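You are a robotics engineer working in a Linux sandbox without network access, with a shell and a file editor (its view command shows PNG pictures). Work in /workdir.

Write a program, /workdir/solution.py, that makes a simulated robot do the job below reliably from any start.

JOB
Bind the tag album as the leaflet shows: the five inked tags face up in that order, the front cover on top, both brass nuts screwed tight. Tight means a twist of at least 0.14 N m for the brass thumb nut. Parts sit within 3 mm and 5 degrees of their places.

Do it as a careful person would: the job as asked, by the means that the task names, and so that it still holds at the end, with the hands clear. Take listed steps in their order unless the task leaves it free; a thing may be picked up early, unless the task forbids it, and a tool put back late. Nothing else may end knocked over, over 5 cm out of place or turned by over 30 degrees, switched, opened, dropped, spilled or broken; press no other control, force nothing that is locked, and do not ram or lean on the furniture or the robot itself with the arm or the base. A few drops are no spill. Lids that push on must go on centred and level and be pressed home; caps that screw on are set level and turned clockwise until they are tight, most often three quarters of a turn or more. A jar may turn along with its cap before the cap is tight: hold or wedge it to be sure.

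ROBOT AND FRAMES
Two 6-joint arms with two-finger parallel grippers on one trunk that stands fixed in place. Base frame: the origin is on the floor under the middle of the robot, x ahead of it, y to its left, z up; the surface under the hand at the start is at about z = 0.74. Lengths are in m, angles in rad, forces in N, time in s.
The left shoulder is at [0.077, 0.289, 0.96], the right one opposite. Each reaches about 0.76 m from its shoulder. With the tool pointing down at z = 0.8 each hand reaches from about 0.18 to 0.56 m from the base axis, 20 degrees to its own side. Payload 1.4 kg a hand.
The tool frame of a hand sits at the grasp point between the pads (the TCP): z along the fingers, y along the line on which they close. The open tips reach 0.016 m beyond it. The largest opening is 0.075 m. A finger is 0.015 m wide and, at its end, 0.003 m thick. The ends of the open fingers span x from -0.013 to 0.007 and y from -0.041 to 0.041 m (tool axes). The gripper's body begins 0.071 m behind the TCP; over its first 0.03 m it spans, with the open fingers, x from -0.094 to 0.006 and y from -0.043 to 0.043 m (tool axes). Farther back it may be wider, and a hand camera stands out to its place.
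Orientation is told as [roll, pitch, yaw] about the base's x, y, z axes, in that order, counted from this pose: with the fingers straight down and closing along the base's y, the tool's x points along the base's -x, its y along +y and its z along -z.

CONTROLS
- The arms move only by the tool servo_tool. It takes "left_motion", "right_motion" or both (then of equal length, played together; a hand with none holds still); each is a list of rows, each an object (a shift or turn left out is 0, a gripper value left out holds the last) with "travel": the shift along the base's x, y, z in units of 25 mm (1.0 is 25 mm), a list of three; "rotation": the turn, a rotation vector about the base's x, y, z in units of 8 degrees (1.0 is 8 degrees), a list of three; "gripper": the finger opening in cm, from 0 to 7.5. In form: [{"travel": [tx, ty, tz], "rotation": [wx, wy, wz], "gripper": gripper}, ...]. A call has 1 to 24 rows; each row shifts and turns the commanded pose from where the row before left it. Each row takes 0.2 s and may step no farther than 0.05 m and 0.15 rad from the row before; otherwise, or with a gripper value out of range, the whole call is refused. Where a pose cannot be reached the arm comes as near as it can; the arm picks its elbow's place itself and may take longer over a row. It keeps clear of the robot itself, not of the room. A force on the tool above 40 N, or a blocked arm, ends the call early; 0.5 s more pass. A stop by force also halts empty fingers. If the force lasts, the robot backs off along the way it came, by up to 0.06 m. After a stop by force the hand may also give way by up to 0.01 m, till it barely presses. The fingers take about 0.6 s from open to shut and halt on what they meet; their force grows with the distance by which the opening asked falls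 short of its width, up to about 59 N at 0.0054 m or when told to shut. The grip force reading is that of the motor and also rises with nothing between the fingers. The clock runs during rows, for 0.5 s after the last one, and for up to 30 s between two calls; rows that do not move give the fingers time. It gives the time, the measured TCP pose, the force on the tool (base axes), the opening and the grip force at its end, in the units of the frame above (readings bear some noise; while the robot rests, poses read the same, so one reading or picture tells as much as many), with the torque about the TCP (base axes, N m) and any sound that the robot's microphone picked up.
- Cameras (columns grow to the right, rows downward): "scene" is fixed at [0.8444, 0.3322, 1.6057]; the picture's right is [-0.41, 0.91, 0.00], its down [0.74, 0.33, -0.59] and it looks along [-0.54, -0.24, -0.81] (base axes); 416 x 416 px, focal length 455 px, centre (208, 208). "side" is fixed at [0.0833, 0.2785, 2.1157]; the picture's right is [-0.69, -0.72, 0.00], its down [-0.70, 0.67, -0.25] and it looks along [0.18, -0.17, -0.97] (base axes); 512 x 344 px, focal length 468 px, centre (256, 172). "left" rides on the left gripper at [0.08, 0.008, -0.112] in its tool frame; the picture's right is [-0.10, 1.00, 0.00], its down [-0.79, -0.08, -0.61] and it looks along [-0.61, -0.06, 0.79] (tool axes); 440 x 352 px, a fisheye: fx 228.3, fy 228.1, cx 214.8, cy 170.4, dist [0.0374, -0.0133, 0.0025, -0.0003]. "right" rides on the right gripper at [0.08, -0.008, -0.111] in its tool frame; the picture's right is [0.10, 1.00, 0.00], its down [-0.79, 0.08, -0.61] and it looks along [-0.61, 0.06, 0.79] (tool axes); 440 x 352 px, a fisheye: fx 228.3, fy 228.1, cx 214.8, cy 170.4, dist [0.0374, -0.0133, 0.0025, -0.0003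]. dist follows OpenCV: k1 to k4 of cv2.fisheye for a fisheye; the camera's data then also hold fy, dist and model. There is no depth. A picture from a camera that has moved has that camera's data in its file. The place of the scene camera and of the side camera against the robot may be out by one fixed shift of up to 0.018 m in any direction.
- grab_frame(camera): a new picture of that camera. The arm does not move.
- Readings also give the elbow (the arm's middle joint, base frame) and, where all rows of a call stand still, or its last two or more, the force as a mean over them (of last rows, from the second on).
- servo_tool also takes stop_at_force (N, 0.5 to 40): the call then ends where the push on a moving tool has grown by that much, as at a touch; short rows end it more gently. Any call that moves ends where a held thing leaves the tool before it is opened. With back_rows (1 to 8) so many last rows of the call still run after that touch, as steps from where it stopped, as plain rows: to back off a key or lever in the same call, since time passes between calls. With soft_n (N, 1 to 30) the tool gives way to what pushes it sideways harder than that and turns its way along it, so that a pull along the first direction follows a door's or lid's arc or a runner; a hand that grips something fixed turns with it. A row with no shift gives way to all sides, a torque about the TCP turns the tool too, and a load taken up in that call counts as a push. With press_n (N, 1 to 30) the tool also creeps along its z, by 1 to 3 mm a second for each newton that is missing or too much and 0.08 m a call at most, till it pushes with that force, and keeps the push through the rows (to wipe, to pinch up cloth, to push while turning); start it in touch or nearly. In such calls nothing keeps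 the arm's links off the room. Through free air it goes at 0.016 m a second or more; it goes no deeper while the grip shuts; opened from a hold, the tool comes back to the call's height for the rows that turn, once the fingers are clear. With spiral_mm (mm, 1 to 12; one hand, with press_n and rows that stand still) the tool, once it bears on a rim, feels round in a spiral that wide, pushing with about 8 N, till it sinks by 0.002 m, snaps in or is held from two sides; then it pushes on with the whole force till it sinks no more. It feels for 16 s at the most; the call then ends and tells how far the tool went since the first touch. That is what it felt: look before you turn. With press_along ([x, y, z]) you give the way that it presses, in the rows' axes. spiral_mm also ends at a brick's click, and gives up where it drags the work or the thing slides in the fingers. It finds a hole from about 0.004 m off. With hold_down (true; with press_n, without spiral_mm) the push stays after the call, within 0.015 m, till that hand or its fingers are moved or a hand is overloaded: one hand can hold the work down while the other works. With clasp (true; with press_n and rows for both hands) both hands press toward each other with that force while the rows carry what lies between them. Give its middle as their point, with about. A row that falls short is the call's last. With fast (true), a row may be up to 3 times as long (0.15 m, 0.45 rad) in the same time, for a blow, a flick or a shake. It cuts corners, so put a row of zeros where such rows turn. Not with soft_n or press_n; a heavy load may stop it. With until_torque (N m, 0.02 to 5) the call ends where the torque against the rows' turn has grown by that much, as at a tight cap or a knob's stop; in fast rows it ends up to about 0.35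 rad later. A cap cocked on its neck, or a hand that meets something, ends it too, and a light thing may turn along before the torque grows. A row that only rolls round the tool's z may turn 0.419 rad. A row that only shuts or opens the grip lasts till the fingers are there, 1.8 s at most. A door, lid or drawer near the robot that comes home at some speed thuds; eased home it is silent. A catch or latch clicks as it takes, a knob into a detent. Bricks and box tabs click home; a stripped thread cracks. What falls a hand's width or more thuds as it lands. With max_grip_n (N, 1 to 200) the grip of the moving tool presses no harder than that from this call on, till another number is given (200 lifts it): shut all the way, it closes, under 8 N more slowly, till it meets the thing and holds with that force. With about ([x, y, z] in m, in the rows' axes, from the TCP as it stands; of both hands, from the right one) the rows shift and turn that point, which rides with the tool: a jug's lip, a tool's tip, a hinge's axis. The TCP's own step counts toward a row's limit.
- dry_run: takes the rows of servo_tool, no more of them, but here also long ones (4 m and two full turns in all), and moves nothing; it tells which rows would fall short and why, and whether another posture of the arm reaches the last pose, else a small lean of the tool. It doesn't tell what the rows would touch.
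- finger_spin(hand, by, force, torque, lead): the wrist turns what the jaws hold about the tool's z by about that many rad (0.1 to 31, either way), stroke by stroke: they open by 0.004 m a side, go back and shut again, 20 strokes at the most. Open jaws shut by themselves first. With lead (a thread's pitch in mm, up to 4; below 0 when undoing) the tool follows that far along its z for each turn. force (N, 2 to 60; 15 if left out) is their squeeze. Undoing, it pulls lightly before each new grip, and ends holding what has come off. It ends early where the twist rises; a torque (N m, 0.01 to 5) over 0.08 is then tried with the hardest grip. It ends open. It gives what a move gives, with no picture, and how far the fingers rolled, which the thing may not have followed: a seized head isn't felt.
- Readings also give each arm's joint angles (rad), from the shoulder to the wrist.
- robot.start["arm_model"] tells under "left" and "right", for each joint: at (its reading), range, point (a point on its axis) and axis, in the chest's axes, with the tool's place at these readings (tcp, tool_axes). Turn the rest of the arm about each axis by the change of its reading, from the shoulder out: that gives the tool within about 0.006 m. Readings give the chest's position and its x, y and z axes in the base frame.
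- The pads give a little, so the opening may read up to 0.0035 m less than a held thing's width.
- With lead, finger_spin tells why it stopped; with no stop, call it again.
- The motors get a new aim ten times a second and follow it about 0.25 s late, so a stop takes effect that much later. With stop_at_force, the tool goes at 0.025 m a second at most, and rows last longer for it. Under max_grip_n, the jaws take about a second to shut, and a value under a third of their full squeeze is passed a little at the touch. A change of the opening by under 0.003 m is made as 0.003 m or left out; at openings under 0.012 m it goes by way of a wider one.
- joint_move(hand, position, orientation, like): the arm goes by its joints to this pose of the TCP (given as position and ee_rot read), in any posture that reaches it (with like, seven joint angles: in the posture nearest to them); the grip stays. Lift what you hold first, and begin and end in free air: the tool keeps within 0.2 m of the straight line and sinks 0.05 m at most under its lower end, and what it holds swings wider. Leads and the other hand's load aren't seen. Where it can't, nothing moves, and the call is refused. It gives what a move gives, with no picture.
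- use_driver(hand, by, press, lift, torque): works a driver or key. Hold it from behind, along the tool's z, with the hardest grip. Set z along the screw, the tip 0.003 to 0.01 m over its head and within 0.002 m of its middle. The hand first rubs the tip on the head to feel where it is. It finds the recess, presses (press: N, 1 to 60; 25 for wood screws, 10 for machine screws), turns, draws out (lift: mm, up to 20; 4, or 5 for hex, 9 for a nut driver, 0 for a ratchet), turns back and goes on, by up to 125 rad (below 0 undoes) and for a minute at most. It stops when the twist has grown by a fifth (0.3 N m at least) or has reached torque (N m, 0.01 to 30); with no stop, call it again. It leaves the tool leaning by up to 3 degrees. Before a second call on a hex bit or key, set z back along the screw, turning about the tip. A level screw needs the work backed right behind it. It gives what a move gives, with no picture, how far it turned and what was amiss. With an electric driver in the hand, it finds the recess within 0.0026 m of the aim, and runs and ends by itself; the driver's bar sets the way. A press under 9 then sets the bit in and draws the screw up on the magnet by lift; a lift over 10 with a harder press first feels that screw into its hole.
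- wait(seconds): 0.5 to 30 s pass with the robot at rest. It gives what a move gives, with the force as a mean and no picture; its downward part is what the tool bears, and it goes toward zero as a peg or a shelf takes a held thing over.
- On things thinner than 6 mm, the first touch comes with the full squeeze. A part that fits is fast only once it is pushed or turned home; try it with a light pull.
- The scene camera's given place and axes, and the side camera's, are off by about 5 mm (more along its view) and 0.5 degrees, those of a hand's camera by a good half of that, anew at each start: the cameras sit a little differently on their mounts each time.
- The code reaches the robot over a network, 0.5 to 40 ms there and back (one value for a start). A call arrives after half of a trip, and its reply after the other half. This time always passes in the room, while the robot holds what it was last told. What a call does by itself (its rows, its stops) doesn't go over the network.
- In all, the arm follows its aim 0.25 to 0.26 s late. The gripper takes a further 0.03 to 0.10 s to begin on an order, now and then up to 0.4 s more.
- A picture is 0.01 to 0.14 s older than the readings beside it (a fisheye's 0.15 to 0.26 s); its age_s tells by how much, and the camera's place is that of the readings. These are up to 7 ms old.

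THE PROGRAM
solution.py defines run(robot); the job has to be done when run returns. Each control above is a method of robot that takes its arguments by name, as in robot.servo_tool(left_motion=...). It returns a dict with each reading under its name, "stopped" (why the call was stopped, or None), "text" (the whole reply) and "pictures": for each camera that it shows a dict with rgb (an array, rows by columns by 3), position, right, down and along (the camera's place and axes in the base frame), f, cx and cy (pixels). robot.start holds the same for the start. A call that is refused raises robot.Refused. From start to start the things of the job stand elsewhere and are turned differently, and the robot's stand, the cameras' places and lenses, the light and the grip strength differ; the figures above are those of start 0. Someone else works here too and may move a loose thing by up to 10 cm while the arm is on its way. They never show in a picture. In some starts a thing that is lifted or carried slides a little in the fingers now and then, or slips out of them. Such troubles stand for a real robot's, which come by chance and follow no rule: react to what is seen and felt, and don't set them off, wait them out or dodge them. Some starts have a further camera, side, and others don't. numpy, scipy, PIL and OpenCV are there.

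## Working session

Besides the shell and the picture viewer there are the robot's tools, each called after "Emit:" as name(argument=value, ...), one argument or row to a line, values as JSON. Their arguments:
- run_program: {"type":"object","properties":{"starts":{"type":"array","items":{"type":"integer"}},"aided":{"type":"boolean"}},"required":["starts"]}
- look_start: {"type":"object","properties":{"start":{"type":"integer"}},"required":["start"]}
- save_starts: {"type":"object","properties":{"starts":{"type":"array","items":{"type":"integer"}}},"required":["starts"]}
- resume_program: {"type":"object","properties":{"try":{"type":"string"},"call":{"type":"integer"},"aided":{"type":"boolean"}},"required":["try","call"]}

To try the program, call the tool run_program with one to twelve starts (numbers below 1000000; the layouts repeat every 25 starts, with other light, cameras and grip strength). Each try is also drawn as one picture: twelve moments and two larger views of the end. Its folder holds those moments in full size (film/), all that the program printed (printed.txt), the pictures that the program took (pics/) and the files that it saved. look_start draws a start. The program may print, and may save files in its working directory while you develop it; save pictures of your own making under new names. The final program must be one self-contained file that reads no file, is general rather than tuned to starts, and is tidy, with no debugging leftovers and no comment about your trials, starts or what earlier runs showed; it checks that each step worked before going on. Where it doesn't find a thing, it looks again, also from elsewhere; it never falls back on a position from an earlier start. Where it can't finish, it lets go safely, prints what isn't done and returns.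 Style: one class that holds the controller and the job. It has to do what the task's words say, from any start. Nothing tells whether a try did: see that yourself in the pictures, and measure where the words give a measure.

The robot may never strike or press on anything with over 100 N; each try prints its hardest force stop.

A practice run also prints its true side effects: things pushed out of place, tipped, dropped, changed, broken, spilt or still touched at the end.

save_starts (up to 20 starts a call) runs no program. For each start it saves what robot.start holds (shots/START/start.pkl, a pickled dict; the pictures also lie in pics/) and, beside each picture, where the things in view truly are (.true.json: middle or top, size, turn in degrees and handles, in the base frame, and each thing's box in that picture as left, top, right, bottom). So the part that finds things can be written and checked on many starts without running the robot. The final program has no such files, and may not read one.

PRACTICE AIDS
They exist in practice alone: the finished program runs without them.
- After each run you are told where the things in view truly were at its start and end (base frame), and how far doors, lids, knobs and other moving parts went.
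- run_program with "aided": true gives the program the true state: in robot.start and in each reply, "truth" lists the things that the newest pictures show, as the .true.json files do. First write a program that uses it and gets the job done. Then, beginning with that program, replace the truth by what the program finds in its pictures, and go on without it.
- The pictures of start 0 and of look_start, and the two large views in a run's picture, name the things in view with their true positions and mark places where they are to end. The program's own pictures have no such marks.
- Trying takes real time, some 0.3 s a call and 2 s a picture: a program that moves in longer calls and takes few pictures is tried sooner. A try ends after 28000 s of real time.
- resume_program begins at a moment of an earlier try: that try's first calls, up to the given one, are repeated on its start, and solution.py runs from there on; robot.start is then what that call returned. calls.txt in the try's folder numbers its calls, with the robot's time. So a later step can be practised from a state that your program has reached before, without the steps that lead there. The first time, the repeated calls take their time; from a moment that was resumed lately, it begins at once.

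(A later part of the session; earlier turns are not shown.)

```bash
cd /workdir && cat src/00_head.py src/10_move.py
```

```text
"""Binds the tag album: five tags and the front cover onto the posts, then both nuts.

The arms' readings are too rough for the posts, so the hand's camera guides every
approach.  Parts are found by colour and shape; a Kalman filter then fits their outlines
to the edges in each picture and so tracks the parts and the error of the arm's joints.
One arm works at a time while the other waits aside.

Poses are 4x4 matrices.  A part's frame sits in the middle of its top face, x along
its length towards the tags' eyelet, y towards the edge with the holes.
"""
from contextlib import suppress
from itertools import product
from types import SimpleNamespace

import cv2
import numpy as np
from scipy.linalg import null_space
from scipy.ndimage import gaussian_filter1d, maximum_filter1d
from scipy.optimize import least_squares
from scipy.spatial.transform import Rotation

SIDES = {"left": 1, "right": -1}
ARM, BACK, COVER = "arm", "album back", "front cover"
TAGS = ("blue tag", "green tag", "yellow tag", "orange tag", "pink tag")  # in the leaflet's order
LEAVES = TAGS + (COVER,)
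NUTS = ("first nut", "second nut")
FALLEN = "fallen nut"  # a loose nut that may lie anyhow; its frame sits in the middle of its head
BOARDS = {"left": "left board", "right": "right board"}

TABLE = 0.74
SLAT = 0.008  # the leaves wait on slats of this height
POSTS = np.array([[-0.034, 0.018], [0.030, 0.018]])
POST_HEIGHT = 0.025
CHAMFER = 0.0008
NUT_HEIGHT = 0.011  # from its foot to the upper rim of its head
NUT_SOCKET = 0.0037  # a nut slides this far onto its post before the thread takes
PITCH = 0.0008
LEAF_GRIP = 18  # newtons
LEANS = (0.35, 0.45, 0.25, 0.55, 0.15, 0.05)  # how the hand may lean forward at a leaf, the best first
STROKE = 1.6  # the wrist turns a nut from this roll to its opposite
STROKE_LEAN = 0.15  # brings the wrist nearly over the nut
TIPPING = (0.6, -0.7)  # going from one lean to the other, the hand tips a nut over by nearly a quarter turn

TIP = np.array([0.005, 0.0, 0.015])  # middle of the fingertips in the tool frame
PAD = np.array([0.002, 0.0, 0.011])  # where the pads hold a round thing best
END = np.array([0.004, 0.0, 0.0125])  # where they hold one that lies low
FINGERS = np.array([(x, side * y, 0.016 - up) for up in (0, 0.008, 0.016, 0.024) for side in (-1, 1)
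                    for x in (0.007, 0.002 - up / 2) for y in (0.012, 0.017, 0.02 + up / 3)])  # when open for a nut
JOINTS = [0, 1, 3, 4, 5, 6]  # the readings that belong to real joints
FRICTION = np.array([0.008, 0.032, 0.018, 0.022, 0.018, 0.015])  # first guess of how far each joint trails
SCATTER = np.array([0.002, 0.003, 0.003, 0.003, 0.002, 0.002])  # how well a joint can be stopped
STIFFNESS = np.array([80.0, 80.0, 80.0, 10.0, 10.0, 10.0])  # N m a radian
ARM_DOUBT = np.array([0.015, 0.025, 0.035, 0.04, 0.04, 0.04])  # how far a joint may be from its reading
BENT_ELBOW = 0.5
FRONT = 0.26  # the tool keeps ahead of this x
LEDGE = (0.153, 0.842, 0.042)  # x and z of the front edge of the robot's stand, and the room the camera needs from it

SURVEY = ((0.42, 0.33), (0.53, 0.36), (0.55, 0.22), (0.42, 0.18), (0.53, 0.05), (0.40, 0.02))  # spots on a hand's side
CELL = 0.002
GRID = np.stack(np.meshgrid(np.arange(0.16, 0.74, CELL), np.arange(-0.6, 0.6, CELL)), -1)
FINE_CELL = 0.0007
WINDOW = np.stack(np.meshgrid(*[np.arange(-34, 35) * FINE_CELL] * 2), -1)  # round a fallen nut

WOOD = np.array([168.0, 128.0, 82.0])  # the table's usual colour; pictures are scaled so that it turns mid-grey
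# Mean and spread of the logarithms of red to green, blue to green and green, counted from the table's colour.
COLOURS = {"wood": ((0, 0, 0), (0.04, 0.06, 0.22)),
           "grey": ((-0.25, 0.4, -0.1), (0.04, 0.06, 0.3)),
           "brown": ((0.05, 0.2, -0.7), (0.06, 0.08, 0.3)),
           "brass": ((0.01, -0.38, -0.1), (0.06, 0.14, 0.3)),
           "blue": ((-0.45, 1.0, -0.5), (0.12, 0.2, 0.4)),
           "green": ((-0.75, -0.5, -0.1), (0.16, 0.2, 0.35)),
           "yellow": ((-0.07, -0.9, 0.1), (0.07, 0.35, 0.35)),
           "orange": ((0.4, -0.7, -0.4), (0.13, 0.28, 0.35)),
           "pink": ((0.42, 0.65, -0.4), (0.17, 0.13, 0.4))}


def turn(vector):
    return cv2.Rodrigues(np.asarray(vector, float))[0]


def pose(place=(0, 0, 0), axes=None):
    result = np.eye(4)
    result[:3, 3] = place
    if axes is not None:
        result[:3, :3] = axes
    return result


def flat(x, y, z=0.0, yaw=0.0):
    return pose((x, y, z), turn((0, 0, yaw)))


def inv(a):
    return pose(-a[:3, :3].T @ a[:3, 3], a[:3, :3].T)


def apply(a, points):
    return np.asarray(points) @ a[:3, :3].T + a[:3, 3]


def rotvec(axes):
    return Rotation.from_matrix(axes).as_rotvec()


def gap(a, b):
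    """Shift and turn, in the base's axes, that take pose a to pose b."""
    return np.r_[b[:3, 3] - a[:3, 3], rotvec(b[:3, :3] @ a[:3, :3].T)]


def shifted(a, step):
    return pose(a[:3, 3] + step[:3], turn(step[3:]) @ a[:3, :3])


def raised(a, height):
    return pose(a[:3, 3] + [0, 0, height], a[:3, :3])


def yaw_of(a):
    return np.arctan2(-a[0, 1], a[1, 1])


def wrap(angle):
    return (angle + np.pi) % (2 * np.pi) - np.pi


def tool_axes(yaw=0.0, lean=0.0):
    """Fingers down, leaning forward by lean, with the whole hand turned by yaw."""
    return turn((0, 0, yaw)) @ turn((0, -lean, 0)) @ np.diag([-1.0, 1.0, -1.0])


def grip_pose(point, yaw, lean, spot=PAD):
    """Tool pose with a spot of the hand at the point."""
    axes = tool_axes(yaw, lean)
    return pose(point - axes @ spot, axes)


def tolerances(frame, *sizes):
    """Weights for misses along and about the axes of a frame."""
    return np.kron(np.eye(2), frame[:3, :3].T) / np.array(sizes)[:, None]


def rectangle(length, width, cut=0.0):
    x, y = length / 2, width / 2
    corners = [(x, cut - y), (x, y - cut), (x - cut, y), (-x, y), (-x, -y), (x - cut, -y)]
    return np.array(corners if cut else corners[:2] + corners[3:5])


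def circle(radius):
    return radius * np.array([(np.cos(a), np.sin(a)) for a in np.arange(24) * np.pi / 12])


def cylinder(radius, low, high):
    return np.array([(x, y, z) for x, y in circle(radius) for z in (low, high)])


def edge_marks(outline, drop, corner=0.0, pitch=0.006):
    """Short stretches of an outline to look for: x, y, outward normal, length, side and depth of the lower edge."""
    marks = []
    for side, (a, b) in enumerate(zip(outline, np.roll(outline, -1, 0))):
        size = np.linalg.norm(b - a)
        along, span = (b - a) / size, size - 2 * corner
        count = max(1, round(span / pitch))
        marks += [[*(a + along * (corner + span * (i + 0.5) / count)), along[1], -along[0], span / count, side, drop]
                  for i in range(count)]
    return np.array(marks)


def make_shapes():
    """What each part looks like.

    level is the height of its top where it waits.  mixes of red, green and blue fall across its edge from the inside
    out.  It counts as found with a likeness of colour and outline, and a support of its marks by edges, above these.
    slide is how it may shift in the fingers.
    """
    def shape(outline, thickness, level, colour, mixes, marks, likeness=0.5, support=0.64,
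              slide=(0.01, 0.002, 0.005, 0.08, 0.15, 0.05)):
        return SimpleNamespace(outline=outline, width=np.ptp(outline[:, 1]), thickness=thickness, level=TABLE + level,
                               colour=colour, mixes=np.array(mixes, np.float32), marks=marks, likeness=likeness,
                               support=support, slide=np.array(slide))

    tag, plate, board = rectangle(0.108, 0.054, 0.008), rectangle(0.114, 0.058), rectangle(0.26, 0.26)
    emblem_marks = edge_marks(rectangle(0.0306, 0.0306)[::-1] - [0, 0.01], -0.0006, 0.003)
    emblem_marks[:, 5] += 4
    rim = circle(0.0095)
    rim_marks = edge_marks(rim, 0.0074)
    rim_marks[:, 5] //= 3
    inks = ([(-1.3, 0, 0.65)], [(-0.7, 1.2, -0.5)], [(0, 1, -0.65), (0.25, 0.6, -0.85)],
            [(1.3, -1, 0), (0.9, -0.2, -0.7)], [(0.8, -1.2, 0.4)])
    shapes = {name: shape(tag, 0.0024, 0.0104 + SLAT, name.split()[0], ink, edge_marks(tag, 0, 0.002))
              for name, ink in zip(TAGS, inks)}
    shapes[COVER] = shape(plate, 0.0048, 0.0128 + SLAT, "brown", [(-0.4, -0.5, 0), (1, 0, -1)],
                          np.vstack([edge_marks(plate, 0.0048, 0.004), emblem_marks]), likeness=0.33)
    shapes[BACK] = shape(plate, 0.0058, 0.0058, "brown", [(-0.6, -0.3, 0)], edge_marks(plate, 0.0058, 0.004))
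    for name in BOARDS.values():
        shapes[name] = shape(board, 0.008, 0.008, "grey", [(-1.3, 0, 0.65)], edge_marks(board, 0.008, 0.005, 0.0125),
                             likeness=0.33, support=0.55)
    for name in NUTS:
        shapes[name] = shape(rim, 0.0074, 0.008 + NUT_HEIGHT, "brass", [(0.2, 0.35, -0.65)], rim_marks,
                             likeness=0.6, support=0.8, slide=(0, 0.001, 0.005, 0, 0, 0))
    shapes[FALLEN] = shape(rim, 0.0037, 0.015, "brass", [], [], likeness=0.3)
    return shapes


SHAPES = make_shapes()
SLOTS = {name: slice(6 * i, 6 * i + 6) for i, name in enumerate((ARM, *SHAPES))}
NUT_BODY = cylinder(0.0095, -0.0037, 0.0037), cylinder(0.0058, -0.0073, 0)  # head and foot
# How a fallen nut may rest on the floor under it: on its foot, on its head, or on its rim facing any way.
NUT_RESTS = [pose((0, 0, 0.0073)), pose((0, 0, 0.0045), turn((np.pi, 0, 0))),
             *(pose((0, 0, 0.0095), turn(np.append(way, 0))) for way in circle(np.pi / 2))]


class AlbumBinder:
    def __init__(self, robot):
        self.robot = robot
        self.reading = robot.start
        self.arms = {hand: self.make_arm(hand) for hand in SIDES}
        self.arm = self.arms["right"]  # the arm at work
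        self.places = {}  # pose of each tracked part: in the world, or on its carrier
        self.carriers = {}  # the arm for the part that it holds, the album's back for what is on the posts
        self.hints = {}  # where the parts that are not tracked were last seen
        self.spread = np.zeros((6 * len(SLOTS),) * 2)  # joint covariance of the arm's error and the places
        self.doubt(ARM, ARM_DOUBT)
        self.dice = np.random.default_rng(0)
        self.origin = None  # how the part in the fingers was taken
        self.handled = set()  # leaves that the fingers have gone for; they may lie anyhow
        self.misjudged = 0.0  # how much higher over the posts the held part seems than it is
        self.stack = []  # leaves on the posts
        self.nut_tries = 0  # how often a hand has gone for a nut
        self.rest_scores = 0  # how well each of NUT_RESTS has matched the fallen nut so far
        self.turned = {}  # for each nut on a post, how far it has been turned
        self.twists = {nut: [] for nut in NUTS}  # the torques read on the way
        self.felt = {nut: 0 for nut in NUTS}  # in how many grips it has been felt tight
        self.press = 14.0  # how hard the hand bears down on a nut, so that the album does not turn with it

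    # ------------------------------------------------------------------ arms

    def make_arm(self, hand):
        model = self.robot.start["arm_model"][hand]
        chest = pose(self.reading["chest position"], turn(rotvec(np.transpose(self.reading["chest axes"]))))
        axes = np.array(model["axis"])[JOINTS]
        tool = self.read_pose(hand)
        return SimpleNamespace(
            hand=hand, zero=np.array(model["at"])[JOINTS], limits=np.array(model["range"])[JOINTS],
            points=apply(chest, model["point"])[JOINTS],
            axes=axes / np.linalg.norm(axes, axis=1)[:, None] @ chest[:3, :3].T,
            rest=chest @ pose(model["tcp"], turn(rotvec(np.transpose(model["tool_axes"])))),
            mount=inv(tool) @ self.camera_pose(self.robot.start["pictures"][hand]),
            angles=np.array(self.reading[hand + "_joint angles"])[JOINTS],
            offset=np.zeros(6),  # true joint angles less the read ones
            usual_offset=np.zeros(6),  # the same at the end of the last step that went well
            lag=np.array([-FRICTION, FRICTION]),  # command less reading after a move down, and after one up
            command=tool, known=(None, None), woods=[])

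    def read(self, quantity):
        return self.reading[f"{self.arm.hand}_{quantity}"]

    def read_pose(self, hand):
        axes = Rotation.from_euler("xyz", self.reading[hand + "_ee_rot"]).as_matrix() @ tool_axes()
        return pose(self.reading[hand + "_position"], axes)

    def forward(self, angles):
        """Tool pose at these joint angles, and its Jacobian in the base's axes."""
        arm, chain, axes, points = self.arm, np.eye(4), [], []
        if not np.array_equal(angles, arm.known[0]):
            for axis, point, angle in zip(arm.axes, arm.points, angles - arm.zero):
                axes.append(chain[:3, :3] @ axis)
                points.append(apply(chain, point))
                spin = turn(axis * angle)
                chain = chain @ pose(point - spin @ point, spin)
            tool = chain @ arm.rest
            arm.known = angles.copy(), (tool, np.vstack([np.cross(axes, tool[:3, 3] - points).T, np.transpose(axes)]))
        return arm.known[1]

    def tool(self, angles=None):
        """Where the tool truly is at the present or the given readings, as far as the pictures have shown."""
        return self.forward((self.arm.angles if angles is None else angles) + self.arm.offset)[0].copy()

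    def jacobian(self):
        return self.forward(self.arm.angles + self.arm.offset)[1]

    def heading(self, point):
        x, y = point[:2] - self.arm.points[0, :2]
        return np.arctan2(y, x)

    def distance(self, hand, point):
        return np.linalg.norm(point[:2] - self.arms[hand].points[0, :2])

    def nearest(self, point):
        return min(SIDES, key=lambda hand: self.distance(hand, point))

    def leeway(self, angles):
        """How far these readings are from a joint's end, a straight elbow and the robot's body; 1 is ample."""
        tool, limits = self.forward(angles)[0], self.arm.limits
        camera = (tool @ self.arm.mount)[[0, 2], 3]
        body = min(tool[0, 3] - FRONT, np.linalg.norm(np.maximum(camera - LEDGE[:2], 0)) - LEDGE[2])
        joints = min((angles - limits[:, 0]).min(), (limits[:, 1] - angles).min())
        return min((joints - 0.05) / 0.06, (angles[2] - BENT_ELBOW) / 0.15, body / 0.008)

    def solve(self, goal, near=None):
        """Joint readings at which the tool truly is at the goal, or None where that is out of easy reach."""
        arm, heading = self.arm, self.heading(goal[:3, 3])
        sense = np.sign(arm.axes[0, 2])
        usual = np.array([sense * heading, 0.5, 1.4, 1.1, 1.57, -sense * wrap(yaw_of(goal) - heading)])
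        angles = usual if near is None else near
        for _ in range(30):
            tool, jacobian = self.forward(angles + arm.offset)
            miss = gap(tool, goal)
            if np.abs(miss).max() < 1e-6:
                return angles if self.leeway(angles) > 0 else None
            step = np.linalg.solve(jacobian.T @ jacobian + 1e-6 * np.eye(6), jacobian.T @ miss)
            angles = angles + step / max(1, np.abs(step).max() / 0.3)
        return None

    def reaches(self, *goals):
        """Whether the arm gets to these poses from above, with some room to correct."""
        solutions = (self.solve(raised(goal, height)) for goal in goals for height in (0, 0.06))
        return all(angles is not None and self.leeway(angles) > 1 for angles in solutions)

    def note(self, reply):
        """Takes in new readings; after a move the joints, and a part in the fingers, are known less well."""
        self.reading = reply
        angles = np.array(self.read("joint angles"))[JOINTS]
        moved, self.arm.angles = np.abs(angles - self.arm.angles), angles
        self.doubt(ARM, min(moved.max(), 0.004) + 0.02 * moved + 0.005 * moved.max(), keep=True)
        if self.held():
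            self.doubt(self.held(), min(moved.max(), 0.2) * SHAPES[self.held()].slide, keep=True)

    def send(self, commands, grip=None, **options):
        """Plays commanded poses as rows, cutting up any step that is too long for one."""
        arm, rows = self.arm, []
        moving = commands[0] is not arm.command
        for command in commands:
            step = gap(arm.command, command)
            count = 1 + int(max(np.linalg.norm(step[:3]) / 0.048, np.linalg.norm(step[3:]) / 0.145))
            rows += [{"travel": (step[:3] / count / 0.025).tolist(),
                      "rotation": (step[3:] / count / np.radians(8)).tolist()}] * count
            arm.command = command
        if grip is not None:
            rows[0] = dict(rows[0], gripper=100 * grip)
        for first in range(0, len(rows), 24):
            self.note(self.robot.servo_tool(**{arm.hand + "_motion": rows[first:first + 24]}, **options))
            if self.reading["stopped"] or moving and "out of reach" in self.reading["text"]:
                arm.command = self.read_pose(arm.hand)
                if self.held() and "left the tool" in self.reading["text"]:
                    self.forget(self.held())
                raise RuntimeError(f"the {arm.hand} arm stopped early ({self.reading['stopped'] or 'out of reach'})")

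    def follow(self, path, grip=None, press=0.0):
        """Takes the joints through these readings, leading each by its friction.

        They come to rest at the end, or with press keep bearing down by about that many newtons.
        """
        arm = self.arm
        steps = np.diff([arm.angles, *path], axis=0)
        slack = arm.lag.mean(0)
        aims = path + np.where(np.abs(steps) > 1e-6, np.where(steps > 0, arm.lag[1], arm.lag[0]), slack)
        if press:
            aims = aims - [press * self.forward(angles)[1][2] / STIFFNESS for angles in path]
        aims = [*aims, aims[-1], aims[-1]] + ([] if press else [path[-1] + slack])
        self.send([self.forward(aim)[0] for aim in aims], grip)
        run = steps[-4:].sum(0)
        rate = 0.4 * np.clip(np.abs(run) / 0.008, 0, 1) * (run * steps[-1] > 0) * (not press)
        arm.lag[(run > 0).astype(int), range(6)] += rate * np.clip(path[-1] - arm.angles, -0.02, 0.02)
        lead = np.clip((arm.lag[1] - arm.lag[0]) / 2, 0.3 * FRICTION, 2 * FRICTION)
        arm.lag = np.clip(arm.lag.mean(0), -0.06, 0.06) + [-lead, lead]

    def shares(self, end, pace):
        """Shares of the way to these readings, one a row, that slow down towards its end."""
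        length = np.abs(end - self.arm.angles).max()
        return np.sin(np.linspace(0, np.pi / 2, 3 + int(1.5 * length / pace))[1:])

    def drive(self, end, pace, press=0.0):
        self.follow(self.arm.angles + np.outer(self.shares(end, pace), end - self.arm.angles), press=press)

    def swing(self, height, pace, press=0.0):
        """Raises or lowers the tool by the shoulder alone; the other joints stick, and so keep their aim."""
        self.drive(self.arm.angles + np.eye(6)[1] * height / self.jacobian()[2, 1], pace, press)

    def move(self, goal, pace=0.12, grip=None, press=0.0):
        """Takes the pads along a straight line to a pose."""
        start, end = self.arm.angles, self.solve(goal)
        if end is None:
            raise RuntimeError(f"a pose is out of the {self.arm.hand} arm's reach")
        first, last, path = apply(self.tool(), PAD), apply(goal, PAD), []
        for share in self.shares(end, pace):
            angles = start + share * (end - start)
            axes = self.tool(angles)[:3, :3]
            straight = self.solve(pose(first + share * (last - first) - axes @ PAD, axes), angles)
            path.append(angles if straight is None else straight)
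        self.follow(np.array(path), grip, press)

    def rise(self, height):
        """Lifts the tool: straight up where it can, else by the shoulder."""
        goal = raised(self.tool(), height)
        if self.solve(goal) is None:
            self.swing(height, 0.05)
        else:
            self.move(goal, 0.05)

    def get_clear(self):
        """Lifts the fingertips above everything on the table."""
        height = TABLE + 0.07 - apply(self.tool(), TIP)[2]
        if height > 0.01:
            self.rise(height)

    def nudge(self, goal, weights):
        """Corrects a small miss with the joints that promise the best result: each one used adds some scatter."""
        effect, miss = weights @ self.jacobian(), weights @ gap(self.tool(), goal)
        options = []
        for used in np.array(list(product((0, 1), repeat=6)))[1:]:
            columns = effect * used
            step = np.linalg.solve(columns.T @ columns + np.eye(6) / 0.1 ** 2, columns.T @ miss)
            options.append((np.sum((columns @ step - miss) ** 2) + np.sum((columns * SCATTER) ** 2), step))
        self.drive(self.arm.angles + min(options, key=lambda option: option[0])[1], 0.02)

    def set_grip(self, opening, force=200):
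        self.send([self.arm.command] * 3, opening, max_grip_n=force)
        return self.read("width")

    def let_go(self, opening):
        """Stops bearing down, and only then opens the fingers."""
        self.follow(np.array([self.arm.angles]))
        self.set_grip(opening)

    def restart_command(self):
        """In free air, makes the commanded pose a known one again: it drifts, and is lost when a call ends early."""
        here = self.read_pose(self.arm.hand)
        orientation = Rotation.from_matrix(here[:3, :3] @ tool_axes().T).as_euler("xyz")
        with suppress(self.robot.Refused):
            self.note(self.robot.joint_move(hand=self.arm.hand, position=here[:3, 3].tolist(),
                                            orientation=orientation.tolist(), like=list(self.read("joint angles"))))
            self.arm.command = here
            self.arm.lag -= self.arm.lag.mean(0)

    def park(self):
        """Draws the arm in before its shoulder: clear of the other arm's work, and of walls beside the table."""
        side = SIDES[self.arm.hand]
        self.get_clear()
        self.move(pose((0.3, 0.33 * side, 0.93), tool_axes(0.2 * side, 0.1)))

    def use(self, hand):
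        """Hands the work to an arm, which then has to find the parts for itself."""
        if hand != self.arm.hand:
            self.park()
            self.forget_all()
            self.arm = self.arms[hand]
```

```bash
cd /workdir && cat src/20_see.py
```

```text
    # ------------------------------------------------------------------ what is where

    def place(self, name):
        if name == ARM:
            return self.tool()
        if name not in self.places:
            raise RuntimeError(f"the {name} is lost from sight")
        return self.place(self.carriers[name]) @ self.places[name] if name in self.carriers else self.places[name]

    def chain(self, name):
        return [name] + (self.chain(self.carriers[name]) if name in self.carriers else [])

    def held(self):
        return next((name for name, carrier in self.carriers.items() if carrier == ARM), None)

    def stack_height(self):
        return sum(SHAPES[name].thickness for name in self.stack)

    def doubt(self, name, sigmas, keep=False):
        """Sets how unsure a pose is along and about its own axes; with keep, adds to that."""
        slot = SLOTS[name]
        if not keep:
            self.spread[slot, :] = self.spread[:, slot] = 0
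        self.spread[slot, slot] += np.diag(np.square(sigmas))

    def put(self, name, place, sigmas, carrier=None):
        """Notes a part's place, in the world or on a carrier."""
        self.places[name] = place
        self.carriers.pop(name, None)
        if carrier:
            self.carriers[name] = carrier
        self.doubt(name, sigmas)

    @staticmethod
    def looseness(name, sigma):
        """Doubts for a part that lies at a place known to about sigma; a leaf may lie on or against anything."""
        height, tilt = (0.006, 0.04) if name in LEAVES else (0.0005, 0) if name in NUTS else (0, 0)
        return [sigma, sigma, height, tilt, tilt, 0 if name in NUTS else min(sigma / 0.06, 0.1)]

    def lay(self, name, place, sigma):
        """Notes a part as lying about level."""
        self.put(name, flat(*place[:3, 3], yaw_of(place)), self.looseness(name, sigma))

    def load_album(self):
        """Notes what is on the album's posts: the top leaf and the nuts."""
        for name in [name for name, carrier in self.carriers.items() if carrier == BACK]:
            self.forget(name)
        for name in self.stack[-1:]:
            self.put(name, flat(0, 0, self.stack_height()), [0.0006, 0.0006, 0.0003, 0.004, 0.002, 0.012], BACK)
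        for name, angle in self.turned.items():
            foot = max(POST_HEIGHT - NUT_SOCKET - PITCH * angle / (2 * np.pi), self.stack_height())
            self.put(name, flat(*POSTS[NUTS.index(name)], foot + NUT_HEIGHT), [0.0004, 0.0004, 0.001, 0, 0, 0], BACK)

    def forget(self, name):
        """Stops tracking a part and what it carries."""
        for other in [other for other, carrier in self.carriers.items() if carrier == name]:
            self.forget(other)
        if name in self.places:
            self.hints[name] = self.place(name)
            self.put(name, None, np.zeros(6))
            del self.places[name]

    def forget_all(self):
        for name in list(self.places):
            self.forget(name)
        self.doubt(ARM, ARM_DOUBT)

    def whereabouts(self, name):
        return self.place(name) if name in self.places else self.hints.get(name)

    def floor(self, point):
        """Height of what lies under a point: the album, a board or the table."""
        for name in (BACK, *BOARDS.values()):
            place = self.whereabouts(name)
            if place is not None and (np.abs(apply(inv(place), point)[:2]) < SHAPES[name].outline.max(0)).all():
                return SHAPES[name].level + (self.stack_height() if name == BACK else 0)
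        return TABLE

    def memory(self):
        return dict(self.places), dict(self.carriers), self.spread.copy(), self.arm.offset

    def recall(self, memory):
        places, carriers, spread, self.arm.offset = memory
        self.places, self.carriers, self.spread = dict(places), dict(carriers), spread.copy()

    # ------------------------------------------------------------------ pictures

    @staticmethod
    def camera_pose(picture):
        axes = np.transpose([picture["right"], picture["down"], picture["along"]])
        return pose(picture["position"], turn(rotvec(axes)))

    def make_view(self, picture):
        view = SimpleNamespace(image=picture["rgb"].astype(np.float32), dist=picture["dist"],
                               focal=np.array([picture["f"], picture["fy"]]),
                               centre=np.array([picture["cx"], picture["cy"]]), opening=self.read("width"), edges={})
        finger = np.array([[0.007, 0, 0.016], [0.007, 0.003, 0.016], [0.002, 0, 0.016], [0.007, 0, -0.07],
                           [0.007, 0.026, -0.052], [0.007, 0.027, -0.068], [-0.07, 0, -0.07], [-0.07, 0.02, -0.07]])
        fingers = [(finger + [0, view.opening / 2, 0]) * [1, side, 1] for side in (-1, 1)]
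        body = list(product((0.007, -0.09), (-0.056, 0.056), (-0.063, -0.2)))
        view.gripper = [self.shadow(view, corners) for corners in fingers + [body]]
        if len(self.arm.woods) < 8:
            pixels, seen = self.cells(view, TABLE)
            rgb = self.sample(view.image, pixels)[seen & (GRID[..., 0] > 0.35)] + 1
            wood = (np.abs(np.log(rgb[:, ::2] / rgb[:, 1:2] * WOOD[1] / WOOD[::2])) < 0.2).all(1)
            if wood.sum() > 3000:
                self.arm.woods.append(np.median(rgb[wood], axis=0))
        view.image *= 128 / np.median(self.arm.woods or [WOOD], axis=0)
        return view

    def cells(self, view, level):
        """Pixels of the grid's cells at a level, and which of them are in sight."""
        points = apply(inv(self.tool()), np.dstack([GRID, np.full(GRID.shape[:2], level)]))
        pixels = self.pixels(view, points)
        seen = (np.linalg.norm(points, axis=2) < 0.42) & (self.clearance(view, pixels, []) > 2)
        seen[seen] = self.clearance(view, pixels[seen], self.shadows_over(view, level + 0.02)) > 1
        return pixels, seen

    def pixels(self, view, points):
        """Pixels of points given in the tool frame."""
        p = apply(inv(self.arm.mount), points)
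        radius = np.maximum(np.hypot(p[..., 0], p[..., 1]), 1e-12)
        angle = np.minimum(np.arctan2(radius, p[..., 2]), 1.6)
        bent = angle * np.polyval([*view.dist[::-1], 1.0], angle ** 2)
        return p[..., :2] * (bent / radius)[..., None] * view.focal + view.centre

    @staticmethod
    def sample(image, pixels):
        at = pixels.reshape(-1, pixels.shape[-2], 2).astype(np.float32)
        return cv2.remap(image, at, None, cv2.INTER_LINEAR).reshape(*pixels.shape[:-1], *image.shape[2:])

    def in_tool(self, name):
        return inv(self.tool()) @ self.place(name)

    def shadow(self, view, corners):
        """Outline in the picture of the convex body with these corners (tool frame)."""
        points = np.asarray(corners)
        blends = np.linspace(0, 0.5, 3)[:, None, None, None]
        pixels = self.pixels(view, points[:, None] * blends + points[None] * (1 - blends)).reshape(-1, 2)
        return cv2.convexHull(pixels.astype(np.float32))[:, 0]

    def part_shadow(self, view, name):
        shape = SHAPES[name]
        depth = NUT_HEIGHT if name in NUTS else shape.thickness
        corners = [(x, y, z) for x, y in shape.outline[::max(1, len(shape.outline) // 12)] for z in (0, -depth)]
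        return self.shadow(view, apply(self.in_tool(name), corners))

    def shadows_over(self, view, level):
        """Outlines of everything that can hide what lies at this level."""
        above = [name for name in self.places if name not in BOARDS.values()
                 and self.place(name)[2, 3] > level + 0.0005 and self.in_tool(name)[2, 3] > -0.05]
        return view.gripper + [self.part_shadow(view, name) for name in above]

    @staticmethod
    def clearance(view, pixels, shadows):
        """How many pixels each one lies from the picture's rim and from the given outlines."""
        half = np.array(view.image.shape[1::-1]) / 2
        clear = np.minimum((half - np.abs(pixels - half)).min(-1), 245 - np.linalg.norm(pixels - half, axis=-1))
        for outline in shadows:
            sides = np.roll(outline, -1, 0) - outline
            normals = sides[:, ::-1] * [1, -1] / np.maximum(np.linalg.norm(sides, axis=1), 1e-6)[:, None]
            clear = np.minimum(clear, (pixels @ normals.T - (outline * normals).sum(1)).max(-1))
        return clear

    def calibrate(self, views):
        """Corrects the camera's place on the hand so that the fingertips appear where they are."""
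        image = np.max([view.image.mean(2) for view in views], axis=0)
        image = cv2.resize(image, None, fx=4, fy=4, interpolation=cv2.INTER_CUBIC)
        tips = np.array([[0.007, side * (views[0].opening / 2 + 0.0016), 0.0148] for side in (-1, 1)])
        seen = []
        for x, y in ((self.pixels(views[0], tips) + 0.5) * 4).astype(int):
            patch = image[y - 90:y + 90, x - 90:x + 90]
            dark = patch < (np.percentile(patch, 3) + np.median(patch[:90])) / 2
            labels = cv2.connectedComponents(dark.astype(np.uint8))[1]
            rows, columns = np.nonzero(labels == np.bincount(labels[-1], dark[-1]).argmax())
            end = rows < rows.min() + 6
            seen.append(np.array([columns[end].mean() + 0.5 + x - 90, rows.min() + y - 90]) / 4 - 0.5)
        found = least_squares(lambda shift: (self.pixels(views[0], tips + shift) - seen).ravel(), np.zeros(3))
        self.say("calibrate", found.x * 1000, np.abs(found.fun).max().round(2))  #D
        if np.abs(found.fun).max() > 1.5 or np.linalg.norm(found.x) > 0.016:
            return False
        self.arm.mount[:3, 3] -= found.x
        return True

    # ------------------------------------------------------------------ tracking by edges

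    def marks(self, view, name, steps):
        """The visible marks of a part's outline and how their pixels follow the unknown poses.

        fall is how sharply the part's colour falls off at these steps along each mark's normal.
        """
        shape, frame = SHAPES[name], self.in_tool(name)
        eye = apply(inv(frame), self.arm.mount[:3, 3])
        xy, out, size, side, drop = np.hsplit(shape.marks, [2, 4, 5, 6])
        facing = ((eye[:2] - xy) * out).sum(1) > 0
        local = np.c_[xy, -drop[:, 0] * facing]
        along = np.c_[-out[:, 1], out[:, 0], np.zeros(len(xy))] * size
        strip = self.pixels(view, apply(frame, local[:, None] + along[:, None] * np.linspace(-0.42, 0.42, 7)[:, None]))
        points, pixel = apply(frame, local), strip[:, 3]
        run = strip[:, -1] - strip[:, 0]
        length = np.maximum(np.linalg.norm(run, axis=1), 1e-9)
        normal = run[:, ::-1] * [-1, 1] / length[:, None]
        moved = self.pixels(view, points[:, None] + 1e-5 * np.eye(3)) - pixel[:, None]
        slope = (moved * normal[:, None]).sum(2) / 1e-5
        jacobian = np.zeros((len(xy), len(self.spread)))
        for link in self.chain(name):
            if link != ARM:
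                frame = self.in_tool(link)
                own = slope @ frame[:3, :3]
                jacobian[:, SLOTS[link]] = np.c_[own, np.cross(apply(inv(frame), points), own)]
        if ARM not in self.chain(name):
            joints = np.kron(np.eye(2), self.tool()[:3, :3].T) @ self.jacobian()
            jacobian[:, SLOTS[ARM]] = -np.c_[slope, np.cross(points, slope)] @ joints
        lines = strip[:, :, None] + normal[:, None, None] * steps[:, None]
        profile = self.sample(view.image, lines).mean(1) @ shape.mixes.T
        fall = (-2 * gaussian_filter1d(profile, 1.6, axis=1, order=1, mode="nearest")).max(2)
        shadows = self.shadows_over(view, self.place(name)[2, 3])
        clear = self.clearance(view, lines[:, ::6].reshape(-1, 2), shadows).reshape(len(xy), 2, -1).min(1)
        keep = (clear[:, len(steps) // 2] > 3) & (length > 0.8) & (np.linalg.norm(points, axis=1) < 0.4)
        if name == COVER and name in self.carriers:  # its lower edges do not stand out against the album
            keep &= ~facing | (drop[:, 0] < 0)
        if name in NUTS and name == self.held():  # its foot shows beyond the near half of its rim
            keep &= ~facing
        side = side[keep, 0].astype(int)
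        marks = dict(fall=fall[keep], free=clear[keep] > 0.5, jacobian=jacobian[keep], side=side,
                     owner=np.full(len(side), name), variance=0.2 ** 2 + 0.12 ** 2 * np.bincount(side)[side])
        marks["strip"] = strip[keep]  #D
        return marks

    def consensus(self, marks, steps):
        """Offsets of the marks under the likely pose that lays the most of them on strong edges."""
        fall = np.maximum(marks.fall, 0) * marks.free
        response = np.where(marks.free, fall / np.maximum(fall.max(1, keepdims=True), 8), 0.25)
        sizes, modes = np.linalg.eigh(marks.jacobian @ self.spread @ marks.jacobian.T)
        modes = (modes * np.sqrt(np.abs(sizes)))[:, -6:]
        guesses = np.zeros((1, modes.shape[1]))
        for scatter, blur in ((1.3, 11), (0.4, 7), (0.15, 3), (0.05, 1)):
            children = self.dice.normal(self.dice.choice(guesses, 2000), scatter)
            guesses = np.vstack([guesses, children])
            columns = np.clip(np.rint(2 * (guesses @ modes.T - steps[0])).astype(int), 0, len(steps) - 1)
            scores = maximum_filter1d(response, blur)[np.arange(len(modes)), columns].sum(1)
            guesses = guesses[np.argsort(0.2 * np.square(guesses).sum(1) - scores)[:40]]
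        return modes @ guesses[0]

    @staticmethod
    def nearby_edges(marks, steps, expected):
        """Offset of the best edge near where each mark is expected, and how far it can be trusted."""
        fall = marks.fall[:, 1:-1] * marks.free[:, 1:-1]
        peak = (fall >= marks.fall[:, :-2]) & (fall >= marks.fall[:, 2:])
        distance = np.abs(steps[1:-1] - expected[:, None])
        merit = np.where(peak & (distance <= 2.3), fall * (1 - 0.08 * distance ** 2), 0)
        rows, best = np.arange(len(fall)), merit.argmax(1) + 1
        before, strength, after = (marks.fall[rows, best + i] for i in (-1, 0, 1))
        offset = steps[best] + 0.25 * (after - before) / np.maximum(2 * strength - before - after, 1e-3)
        rival = np.maximum((fall * (distance <= 5)).max(1), 1)
        trust = np.clip((strength - 1.5) / 4, 0, 1) * np.clip(4 * strength / rival - 1, 0, 1) * (merit.max(1) > 0)
        return np.where(trust > 0, offset, expected), trust

    def correct(self, step):
        self.arm.offset = self.arm.offset + step[SLOTS[ARM]]
        for name, place in self.places.items():
            self.places[name] = place @ pose(step[SLOTS[name]][:3], turn(step[SLOTS[name]][3:]))

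    def fit(self, view, name):
        """Updates the arm's error and the places from the edges of a part and of what it carries.

        Returns for each of them whether its visible marks met an edge.
        """
        members = [other for other in self.places if name in self.chain(other)]
        prior, total, posterior = self.spread, np.zeros(len(self.spread)), self.spread
        for reach in (24, 7, 7, 7):
            steps = np.arange(-reach, reach + 0.1, 0.5)
            found = [self.marks(view, other, steps) for other in members]
            marks = SimpleNamespace(**{key: np.concatenate([one[key] for one in found]) for key in found[0]})
            if not len(marks.side):
                return {other: np.zeros(0, bool) for other in members}
            expected = self.consensus(marks, steps) if reach > 7 else np.zeros(len(marks.side))
            offset, trust = self.nearby_edges(marks, steps, expected)
            for tolerance in (1.8, 1.1, 0.7, 0.55):
                weighted = marks.jacobian.T * trust / marks.variance / (1 + ((offset - expected) / tolerance) ** 2) ** 2
                posterior = np.linalg.solve(np.eye(len(prior)) + prior @ weighted @ marks.jacobian, prior)
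                step = posterior @ weighted @ (offset + marks.jacobian @ total) - total
                expected = marks.jacobian @ step
            total += step
            self.correct(step)
        self.spread = (posterior + posterior.T) / 2
        met = (trust > 0.3) & (np.abs(offset - expected) < 0.9)
        view.strips = {**getattr(view, "strips", {}), **{other: marks.strip[marks.owner == other] for other in members}}  #D
        view.sides = marks.side[met]
        return {other: met[marks.owner == other] for other in members}

    def track(self, view, name, trusting):
        """Fits a tracked part to a picture, a second time more freely if it fits badly; drops it if it is not there."""
        def count(edges):
            return sum(met.sum() for met in edges.values())

        before = self.memory()
        edges = self.fit(view, name)
        if not trusting and any(len(met) >= 6 and met.mean() < 0.65 for met in edges.values()):
            after, strips = self.memory(), view.strips  #D
            after = self.memory()
            self.recall(before)
            if name == self.held():
                self.doubt(name, 0.8 * SHAPES[name].slide, keep=True)
            else:
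                self.doubt(name, self.looseness(name, 0.005), keep=True)
                self.doubt(ARM, ARM_DOUBT / 3, keep=True)
            if name == BACK:
                self.load_album()
            freer = self.fit(view, name)
            self.say("refit", name, count(edges), count(freer), sum(map(len, freer.values())))  #D
            if count(freer) > 1.1 * count(edges) + 2:
                edges = freer
            else:
                self.recall(after)
                view.strips = strips  #D
        view.edges.update(edges)
        seen = sum(map(len, edges.values()))
        if seen >= 8 and count(edges) < 0.45 * seen and not trusting:
            self.say("lost", name, count(edges), seen)  #D
            self.recall(before)
            if name != self.held():
                self.forget(name)

    def look(self, *wanted, trusting=False):
        """Takes a picture, updates what is tracked and searches it for the wanted parts that are not.

        With trusting, nothing is dropped for want of edges.
        """
        view = self.make_view(self.robot.grab_frame(camera=self.arm.hand)["pictures"][self.arm.hand])
        self.examine(view, wanted, trusting)
        return view

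    def examine(self, view, wanted=(), trusting=False):
        for name in dict.fromkeys([self.held(), *BOARDS.values(), *self.places]):
            if name in self.places and self.carriers.get(name) != BACK and name != FALLEN:
                self.track(view, name, trusting)
        if FALLEN in self.places and not self.spot_nut(view, self.place(FALLEN), self.rest_scores):
            self.forget(FALLEN)
        for name in wanted:
            if name not in self.places:
                self.find(view, name)
```

```bash
cd /workdir && cat src/30_find.py
```

```text
    # ------------------------------------------------------------------ finding by colour and shape

    def chart(self, view, level, colour):
        """How much each cell of a level looks like a colour: 1 for yes, -1 for no, 0 where it is hidden."""
        pixels, seen = self.cells(view, level)
        logs = np.log(self.sample(cv2.GaussianBlur(view.image, (0, 0), 0.9), pixels)[seen] / 128 + 0.04)
        features = logs[:, [0, 2, 1]] - logs[:, 1:2] * [1, 1, 0]
        means, spreads = np.array(list(COLOURS.values()), np.float32).transpose(1, 0, 2)
        odds = (1 + np.square((features[:, None] - means) / spreads).sum(2) / 6) ** -4.5 / spreads.prod(1)
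        kin = [name == colour or {name, colour} == {"brass", "yellow"} for name in COLOURS]
        chart = np.zeros(GRID.shape[:2], np.float32)
        chart[seen] = 2 * odds[:, kin].sum(1) / odds.sum(1) - 1
        return chart

    @staticmethod
    def stencil(outline, yaw):
        """A filter that answers to a band of colour inside an outline and none outside it."""
        half = int(np.linalg.norm(outline, axis=1).max() / CELL) + 6
        corners = outline @ turn((0, 0, yaw))[:2, :2].T / CELL + half
        body = np.zeros((2 * half + 1,) * 2, np.uint8)
        cv2.fillConvexPoly(body, np.round(corners * 16).astype(np.int32), 1, shift=4)
        inner = body * (cv2.distanceTransform(body, cv2.DIST_L2, 3) <= 6)
        outer = (1 - body) * (cv2.distanceTransform(1 - body, cv2.DIST_L2, 3) <= 4)
        return (inner / inner.sum() - outer / outer.sum()).astype(np.float32) / 2

    def candidates(self, view, name, level):
        """The likeliest level poses of a part, up to half a turn."""
        shape = SHAPES[name]
        chart = self.chart(view, level, shape.colour)
        if (chart > 0).sum() < 0.25 * cv2.contourArea((shape.outline / CELL).astype(np.float32)):
            return
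        yaws = np.radians([0] if shape.colour == "brass" else
                          range(-45, 45, 5) if name in BOARDS.values() else range(-90, 90, 6))
        scores = np.array([cv2.filter2D(chart, -1, self.stencil(shape.outline, yaw), borderType=cv2.BORDER_CONSTANT)
                           for yaw in yaws])
        best = scores.max(0)
        for _ in range(4):
            cell = np.unravel_index(best.argmax(), best.shape)
            view.score = best[cell]  #D
            if best[cell] < shape.likeness * (0.6 if name in self.handled else 1):
                return
            yield flat(*GRID[cell], level, yaws[scores[:, cell[0], cell[1]].argmax()])
            best[np.linalg.norm(GRID - GRID[cell], axis=2) < shape.width] = 0

    def bears_signs(self, view, name):
        """Tells the brown plates apart, and which way round they lie: by the cover's emblem and the back's posts."""
        if name == COVER:
            self.say("signs", (view.sides >= 4).sum())  #D
            return (view.sides >= 4).sum() >= 11
        feet = np.array([(*post, z) for post in POSTS for z in (0.003, 0.006, 0.009)])
        pixels = self.pixels(view, apply(self.in_tool(BACK), [feet, feet * [-1, -1, 1], feet * [1, 0, 0]]))
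        rgb = self.sample(view.image, pixels) + 8
        posts, opposite, plain = np.log(rgb[..., 1] / rgb[..., 2]).mean(1)
        self.say("signs", posts - plain, opposite - plain)  #D
        return posts > max(opposite, plain) + 0.15

    def suits(self, name, place):
        """Whether a part could lie there.

        A board is on its own side, and a loose nut on firm ground and apart from the other one.  What seems to lie
        well beyond the boards is a drawing on the leaflet.
        """
        if name in BOARDS.values():
            return (place[1, 3] > 0) == (name == BOARDS["left"])
        boards = [board[0, 3] for board in map(self.whereabouts, BOARDS.values()) if board is not None]
        if boards and place[0, 3] > max(boards) + 0.2:
            return False
        if name == FALLEN:
            others = [other for other in map(self.whereabouts, NUTS) if other is not None]
            return all(np.linalg.norm(gap(other, place)[:2]) > 0.016 for other in others)
        if name in NUTS:
            others = [self.place(other)[:2, 3] for other in NUTS if other in self.places]
            return (abs(self.floor(place[:3, 3]) + NUT_HEIGHT - place[2, 3]) < 0.001
                    and all(np.linalg.norm(other - place[:2, 3]) > 0.016 for other in others))
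        return True

    def try_place(self, view, name, top, place):
        """Fits a part from a guess of its place; returns its edges if the part on top of it looks right."""
        self.put(name, place, self.looseness(name, 0.003 + self.stack_height() / 8 * (name == BACK)))
        if name == BACK:
            self.load_album()
        edges = self.fit(view, name)
        met = edges[top]
        self.say("try", name, round(float(view.score), 2), len(met), round(np.mean(met), 2) if len(met) else 0, round(self.place(name)[2, 1], 2))  #D
        if len(met) > 0.35 * len(SHAPES[top].marks) and met.mean() > SHAPES[top].support:
            if top not in (BACK, COVER) or self.bears_signs(view, top):
                return edges
        return None

    def match_nut(self, view, point):
        """How well each of NUT_RESTS matches the brass and the dark hole near a point, and at which point best."""
        sight = point - (self.tool() @ self.arm.mount)[:3, 3]
        across = null_space([sight])
        window = point + WINDOW @ across.T
        pixels = self.pixels(view, apply(inv(self.tool()), window))
        _, green, blue = np.log(self.sample(view.image, pixels) / 128 + 0.04).transpose(2, 0, 1)
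        brass = np.clip((green - blue - 0.17) / 0.12, -1, 1) * (self.clearance(view, pixels, view.gripper) > 0)
        dark = np.minimum(cv2.GaussianBlur(green, (0, 0), 4) - cv2.GaussianBlur(green, (0, 0), 1.5), 0.4)
        scores, points = [], []
        for rest in NUT_RESTS:
            to_cells, body = rest[:3, :3].T @ across / FINE_CELL, np.zeros((41, 41), np.float32)
            for corners in NUT_BODY:
                cv2.fillConvexPoly(body, cv2.convexHull(((corners @ to_cells + 20) * 16).astype(np.int32)), 1, shift=4)
            score = cv2.matchTemplate(brass, body, cv2.TM_CCORR) / 600
            x, y = np.rint(20 + NUT_BODY[1][:, 2].min() * to_cells[2]).astype(int)
            hole_shows = max(rest[:3, 2] @ sight / np.linalg.norm(sight), 0)
            score += hole_shows * (dark[y:y + len(score), x:x + len(score)] - 0.1 * hole_shows)
            scores.append(score.max())
            points.append(window[20:, 20:][np.unravel_index(score.argmax(), score.shape)])
        return np.array(scores), np.array(points)

    def spot_nut(self, view, guess, earlier_scores):
        """Notes how and where the fallen nut rests; tells whether it is in the picture near the guess."""
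        scores, points = self.match_nut(view, guess[:3, 3])
        best = (scores + earlier_scores).argmax()
        eye, rest = (self.tool() @ self.arm.mount)[:3, 3], NUT_RESTS[best]
        for floor in (SHAPES[BACK].level + self.stack_height(), SHAPES[BOARDS["left"]].level, TABLE):
            centre = eye + (points[best] - eye) * (floor + rest[2, 3] - eye[2]) / (points[best, 2] - eye[2])
            if self.floor(centre) >= floor:
                break
        self.say("spot", best, scores.argmax(), round(float(scores[best]), 2), np.round(centre * 1000, 1), self.suits(FALLEN, pose(centre)))  #D
        if scores[best] < 0.4 or not self.suits(FALLEN, pose(centre)):
            return False
        self.put(FALLEN, pose(centre, rest[:3, :3]), np.zeros(6))
        self.rest_scores = scores + earlier_scores
        return True

    def find(self, view, name):
        """Searches a picture for a part, and tracks it if its outline fits.  The album is known by its top leaf."""
        if name == FALLEN:
            for place in self.candidates(view, name, SHAPES[name].level):
                if self.spot_nut(view, place, 0):
                    break
            return
        top = self.stack[-1] if name == BACK and self.stack else name
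        height = self.stack_height() if name == BACK else 0
        levels = [SHAPES[name].level + height]
        if name in NUTS and self.stack:
            levels += [TABLE + NUT_HEIGHT, SHAPES[BACK].level + self.stack_height() + NUT_HEIGHT]
        flips = (0, np.pi) if top in (BACK, COVER) else (0,)
        tilts = (0, 0.2, -0.2, 0.4, -0.4, 0.6, -0.6) if name in self.handled else (0,)
        last_yaw, memory = yaw_of(self.hints.get(name, np.eye(4))), self.memory()
        for place in (place for level in levels for place in self.candidates(view, top, level)):
            yaw, fits = last_yaw + wrap(2 * (yaw_of(place) - last_yaw)) / 2, []
            for flip, tilt in product(flips, tilts) if self.suits(top, place) else ():
                guess = flat(*place[:2, 3], place[2, 3] - height, yaw + flip) @ pose(axes=turn((tilt, 0, 0)))
                edges = self.try_place(view, name, top, guess)
                if edges:
                    fits.append((edges[top].mean() - 0.1 * abs(tilt), edges, self.memory()))
                self.recall(memory)
            if fits:
                _, edges, memory = max(fits, key=lambda fit: fit[0])
                self.recall(memory)
                view.edges.update(edges)
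                return

    def sight(self, x, y, distance, roll=0.0):
        """Moves the camera to see a spot on the table past the fingers or their load; tells whether it got there."""
        self.get_clear()
        point = np.array([x, y, TABLE])
        line = turn((-0.5 * SIDES[self.arm.hand] * (self.held() in LEAVES), -0.35, 0))[:, 2]
        for lean in np.arange(0.1, 0.65, 0.1):
            goal = grip_pose(point, self.heading(point) + roll, lean, self.arm.mount[:3, 3] + distance * line)
            if self.solve(goal) is not None:
                self.move(goal, grip=None if self.held() else 0.075)
                return True
        return False

    def survey(self, hand, ahead=0.0, nuts=NUTS):
        """Looks over a hand's side of the table for the loose parts, and learns how its camera sits."""
        self.use(hand)
        loose = [BACK] + [name for name in (*LEAVES, *nuts) if name not in (*self.stack, *self.turned)
                          and (name not in self.hints or self.nearest(self.hints[name][:3, 3]) == hand)]
        views = []
        for shift in (ahead, ahead - 0.06):
            views += [self.look(BOARDS[hand], *loose) for x, y in SURVEY if self.sight(x + shift, y * SIDES[hand], 0.3)]
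            if BOARDS[hand] in self.places and self.calibrate(views):
                break
        self.forget_all()

    def hand_for(self, name):
        """The hand nearer to a part; one that is missing is first searched for on both sides, near and far."""
        for ahead, hand in product((0, -0.09, 0.03), sorted(SIDES, key=lambda hand: hand != self.arm.hand)):
            if self.whereabouts(name) is None:
                self.survey(hand, ahead, [FALLEN] if name == FALLEN else NUTS)
        if self.whereabouts(name) is None:
            raise RuntimeError(f"the {name} is nowhere to be seen")
        return self.nearest(self.whereabouts(name)[:3, 3])

    def locate(self, name):
        """Finds a part anew: first where it was last seen, then round about."""
        self.forget(name)
        x, y = self.hints[name][:2, 3]
        for dx, dy in ((0, 0), (0.05, 0), (-0.08, 0), (0, 0.1), (0, -0.1), (0.11, 0)):
            if self.sight(x + dx, y + dy, 0.28 if dx or dy else 0.24):
                self.look(BOARDS[self.arm.hand], name)
                if name in self.places:
                    return
        if not self.held():
            del self.hints[name]
        raise RuntimeError(f"the {name} is no longer where it was")
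```

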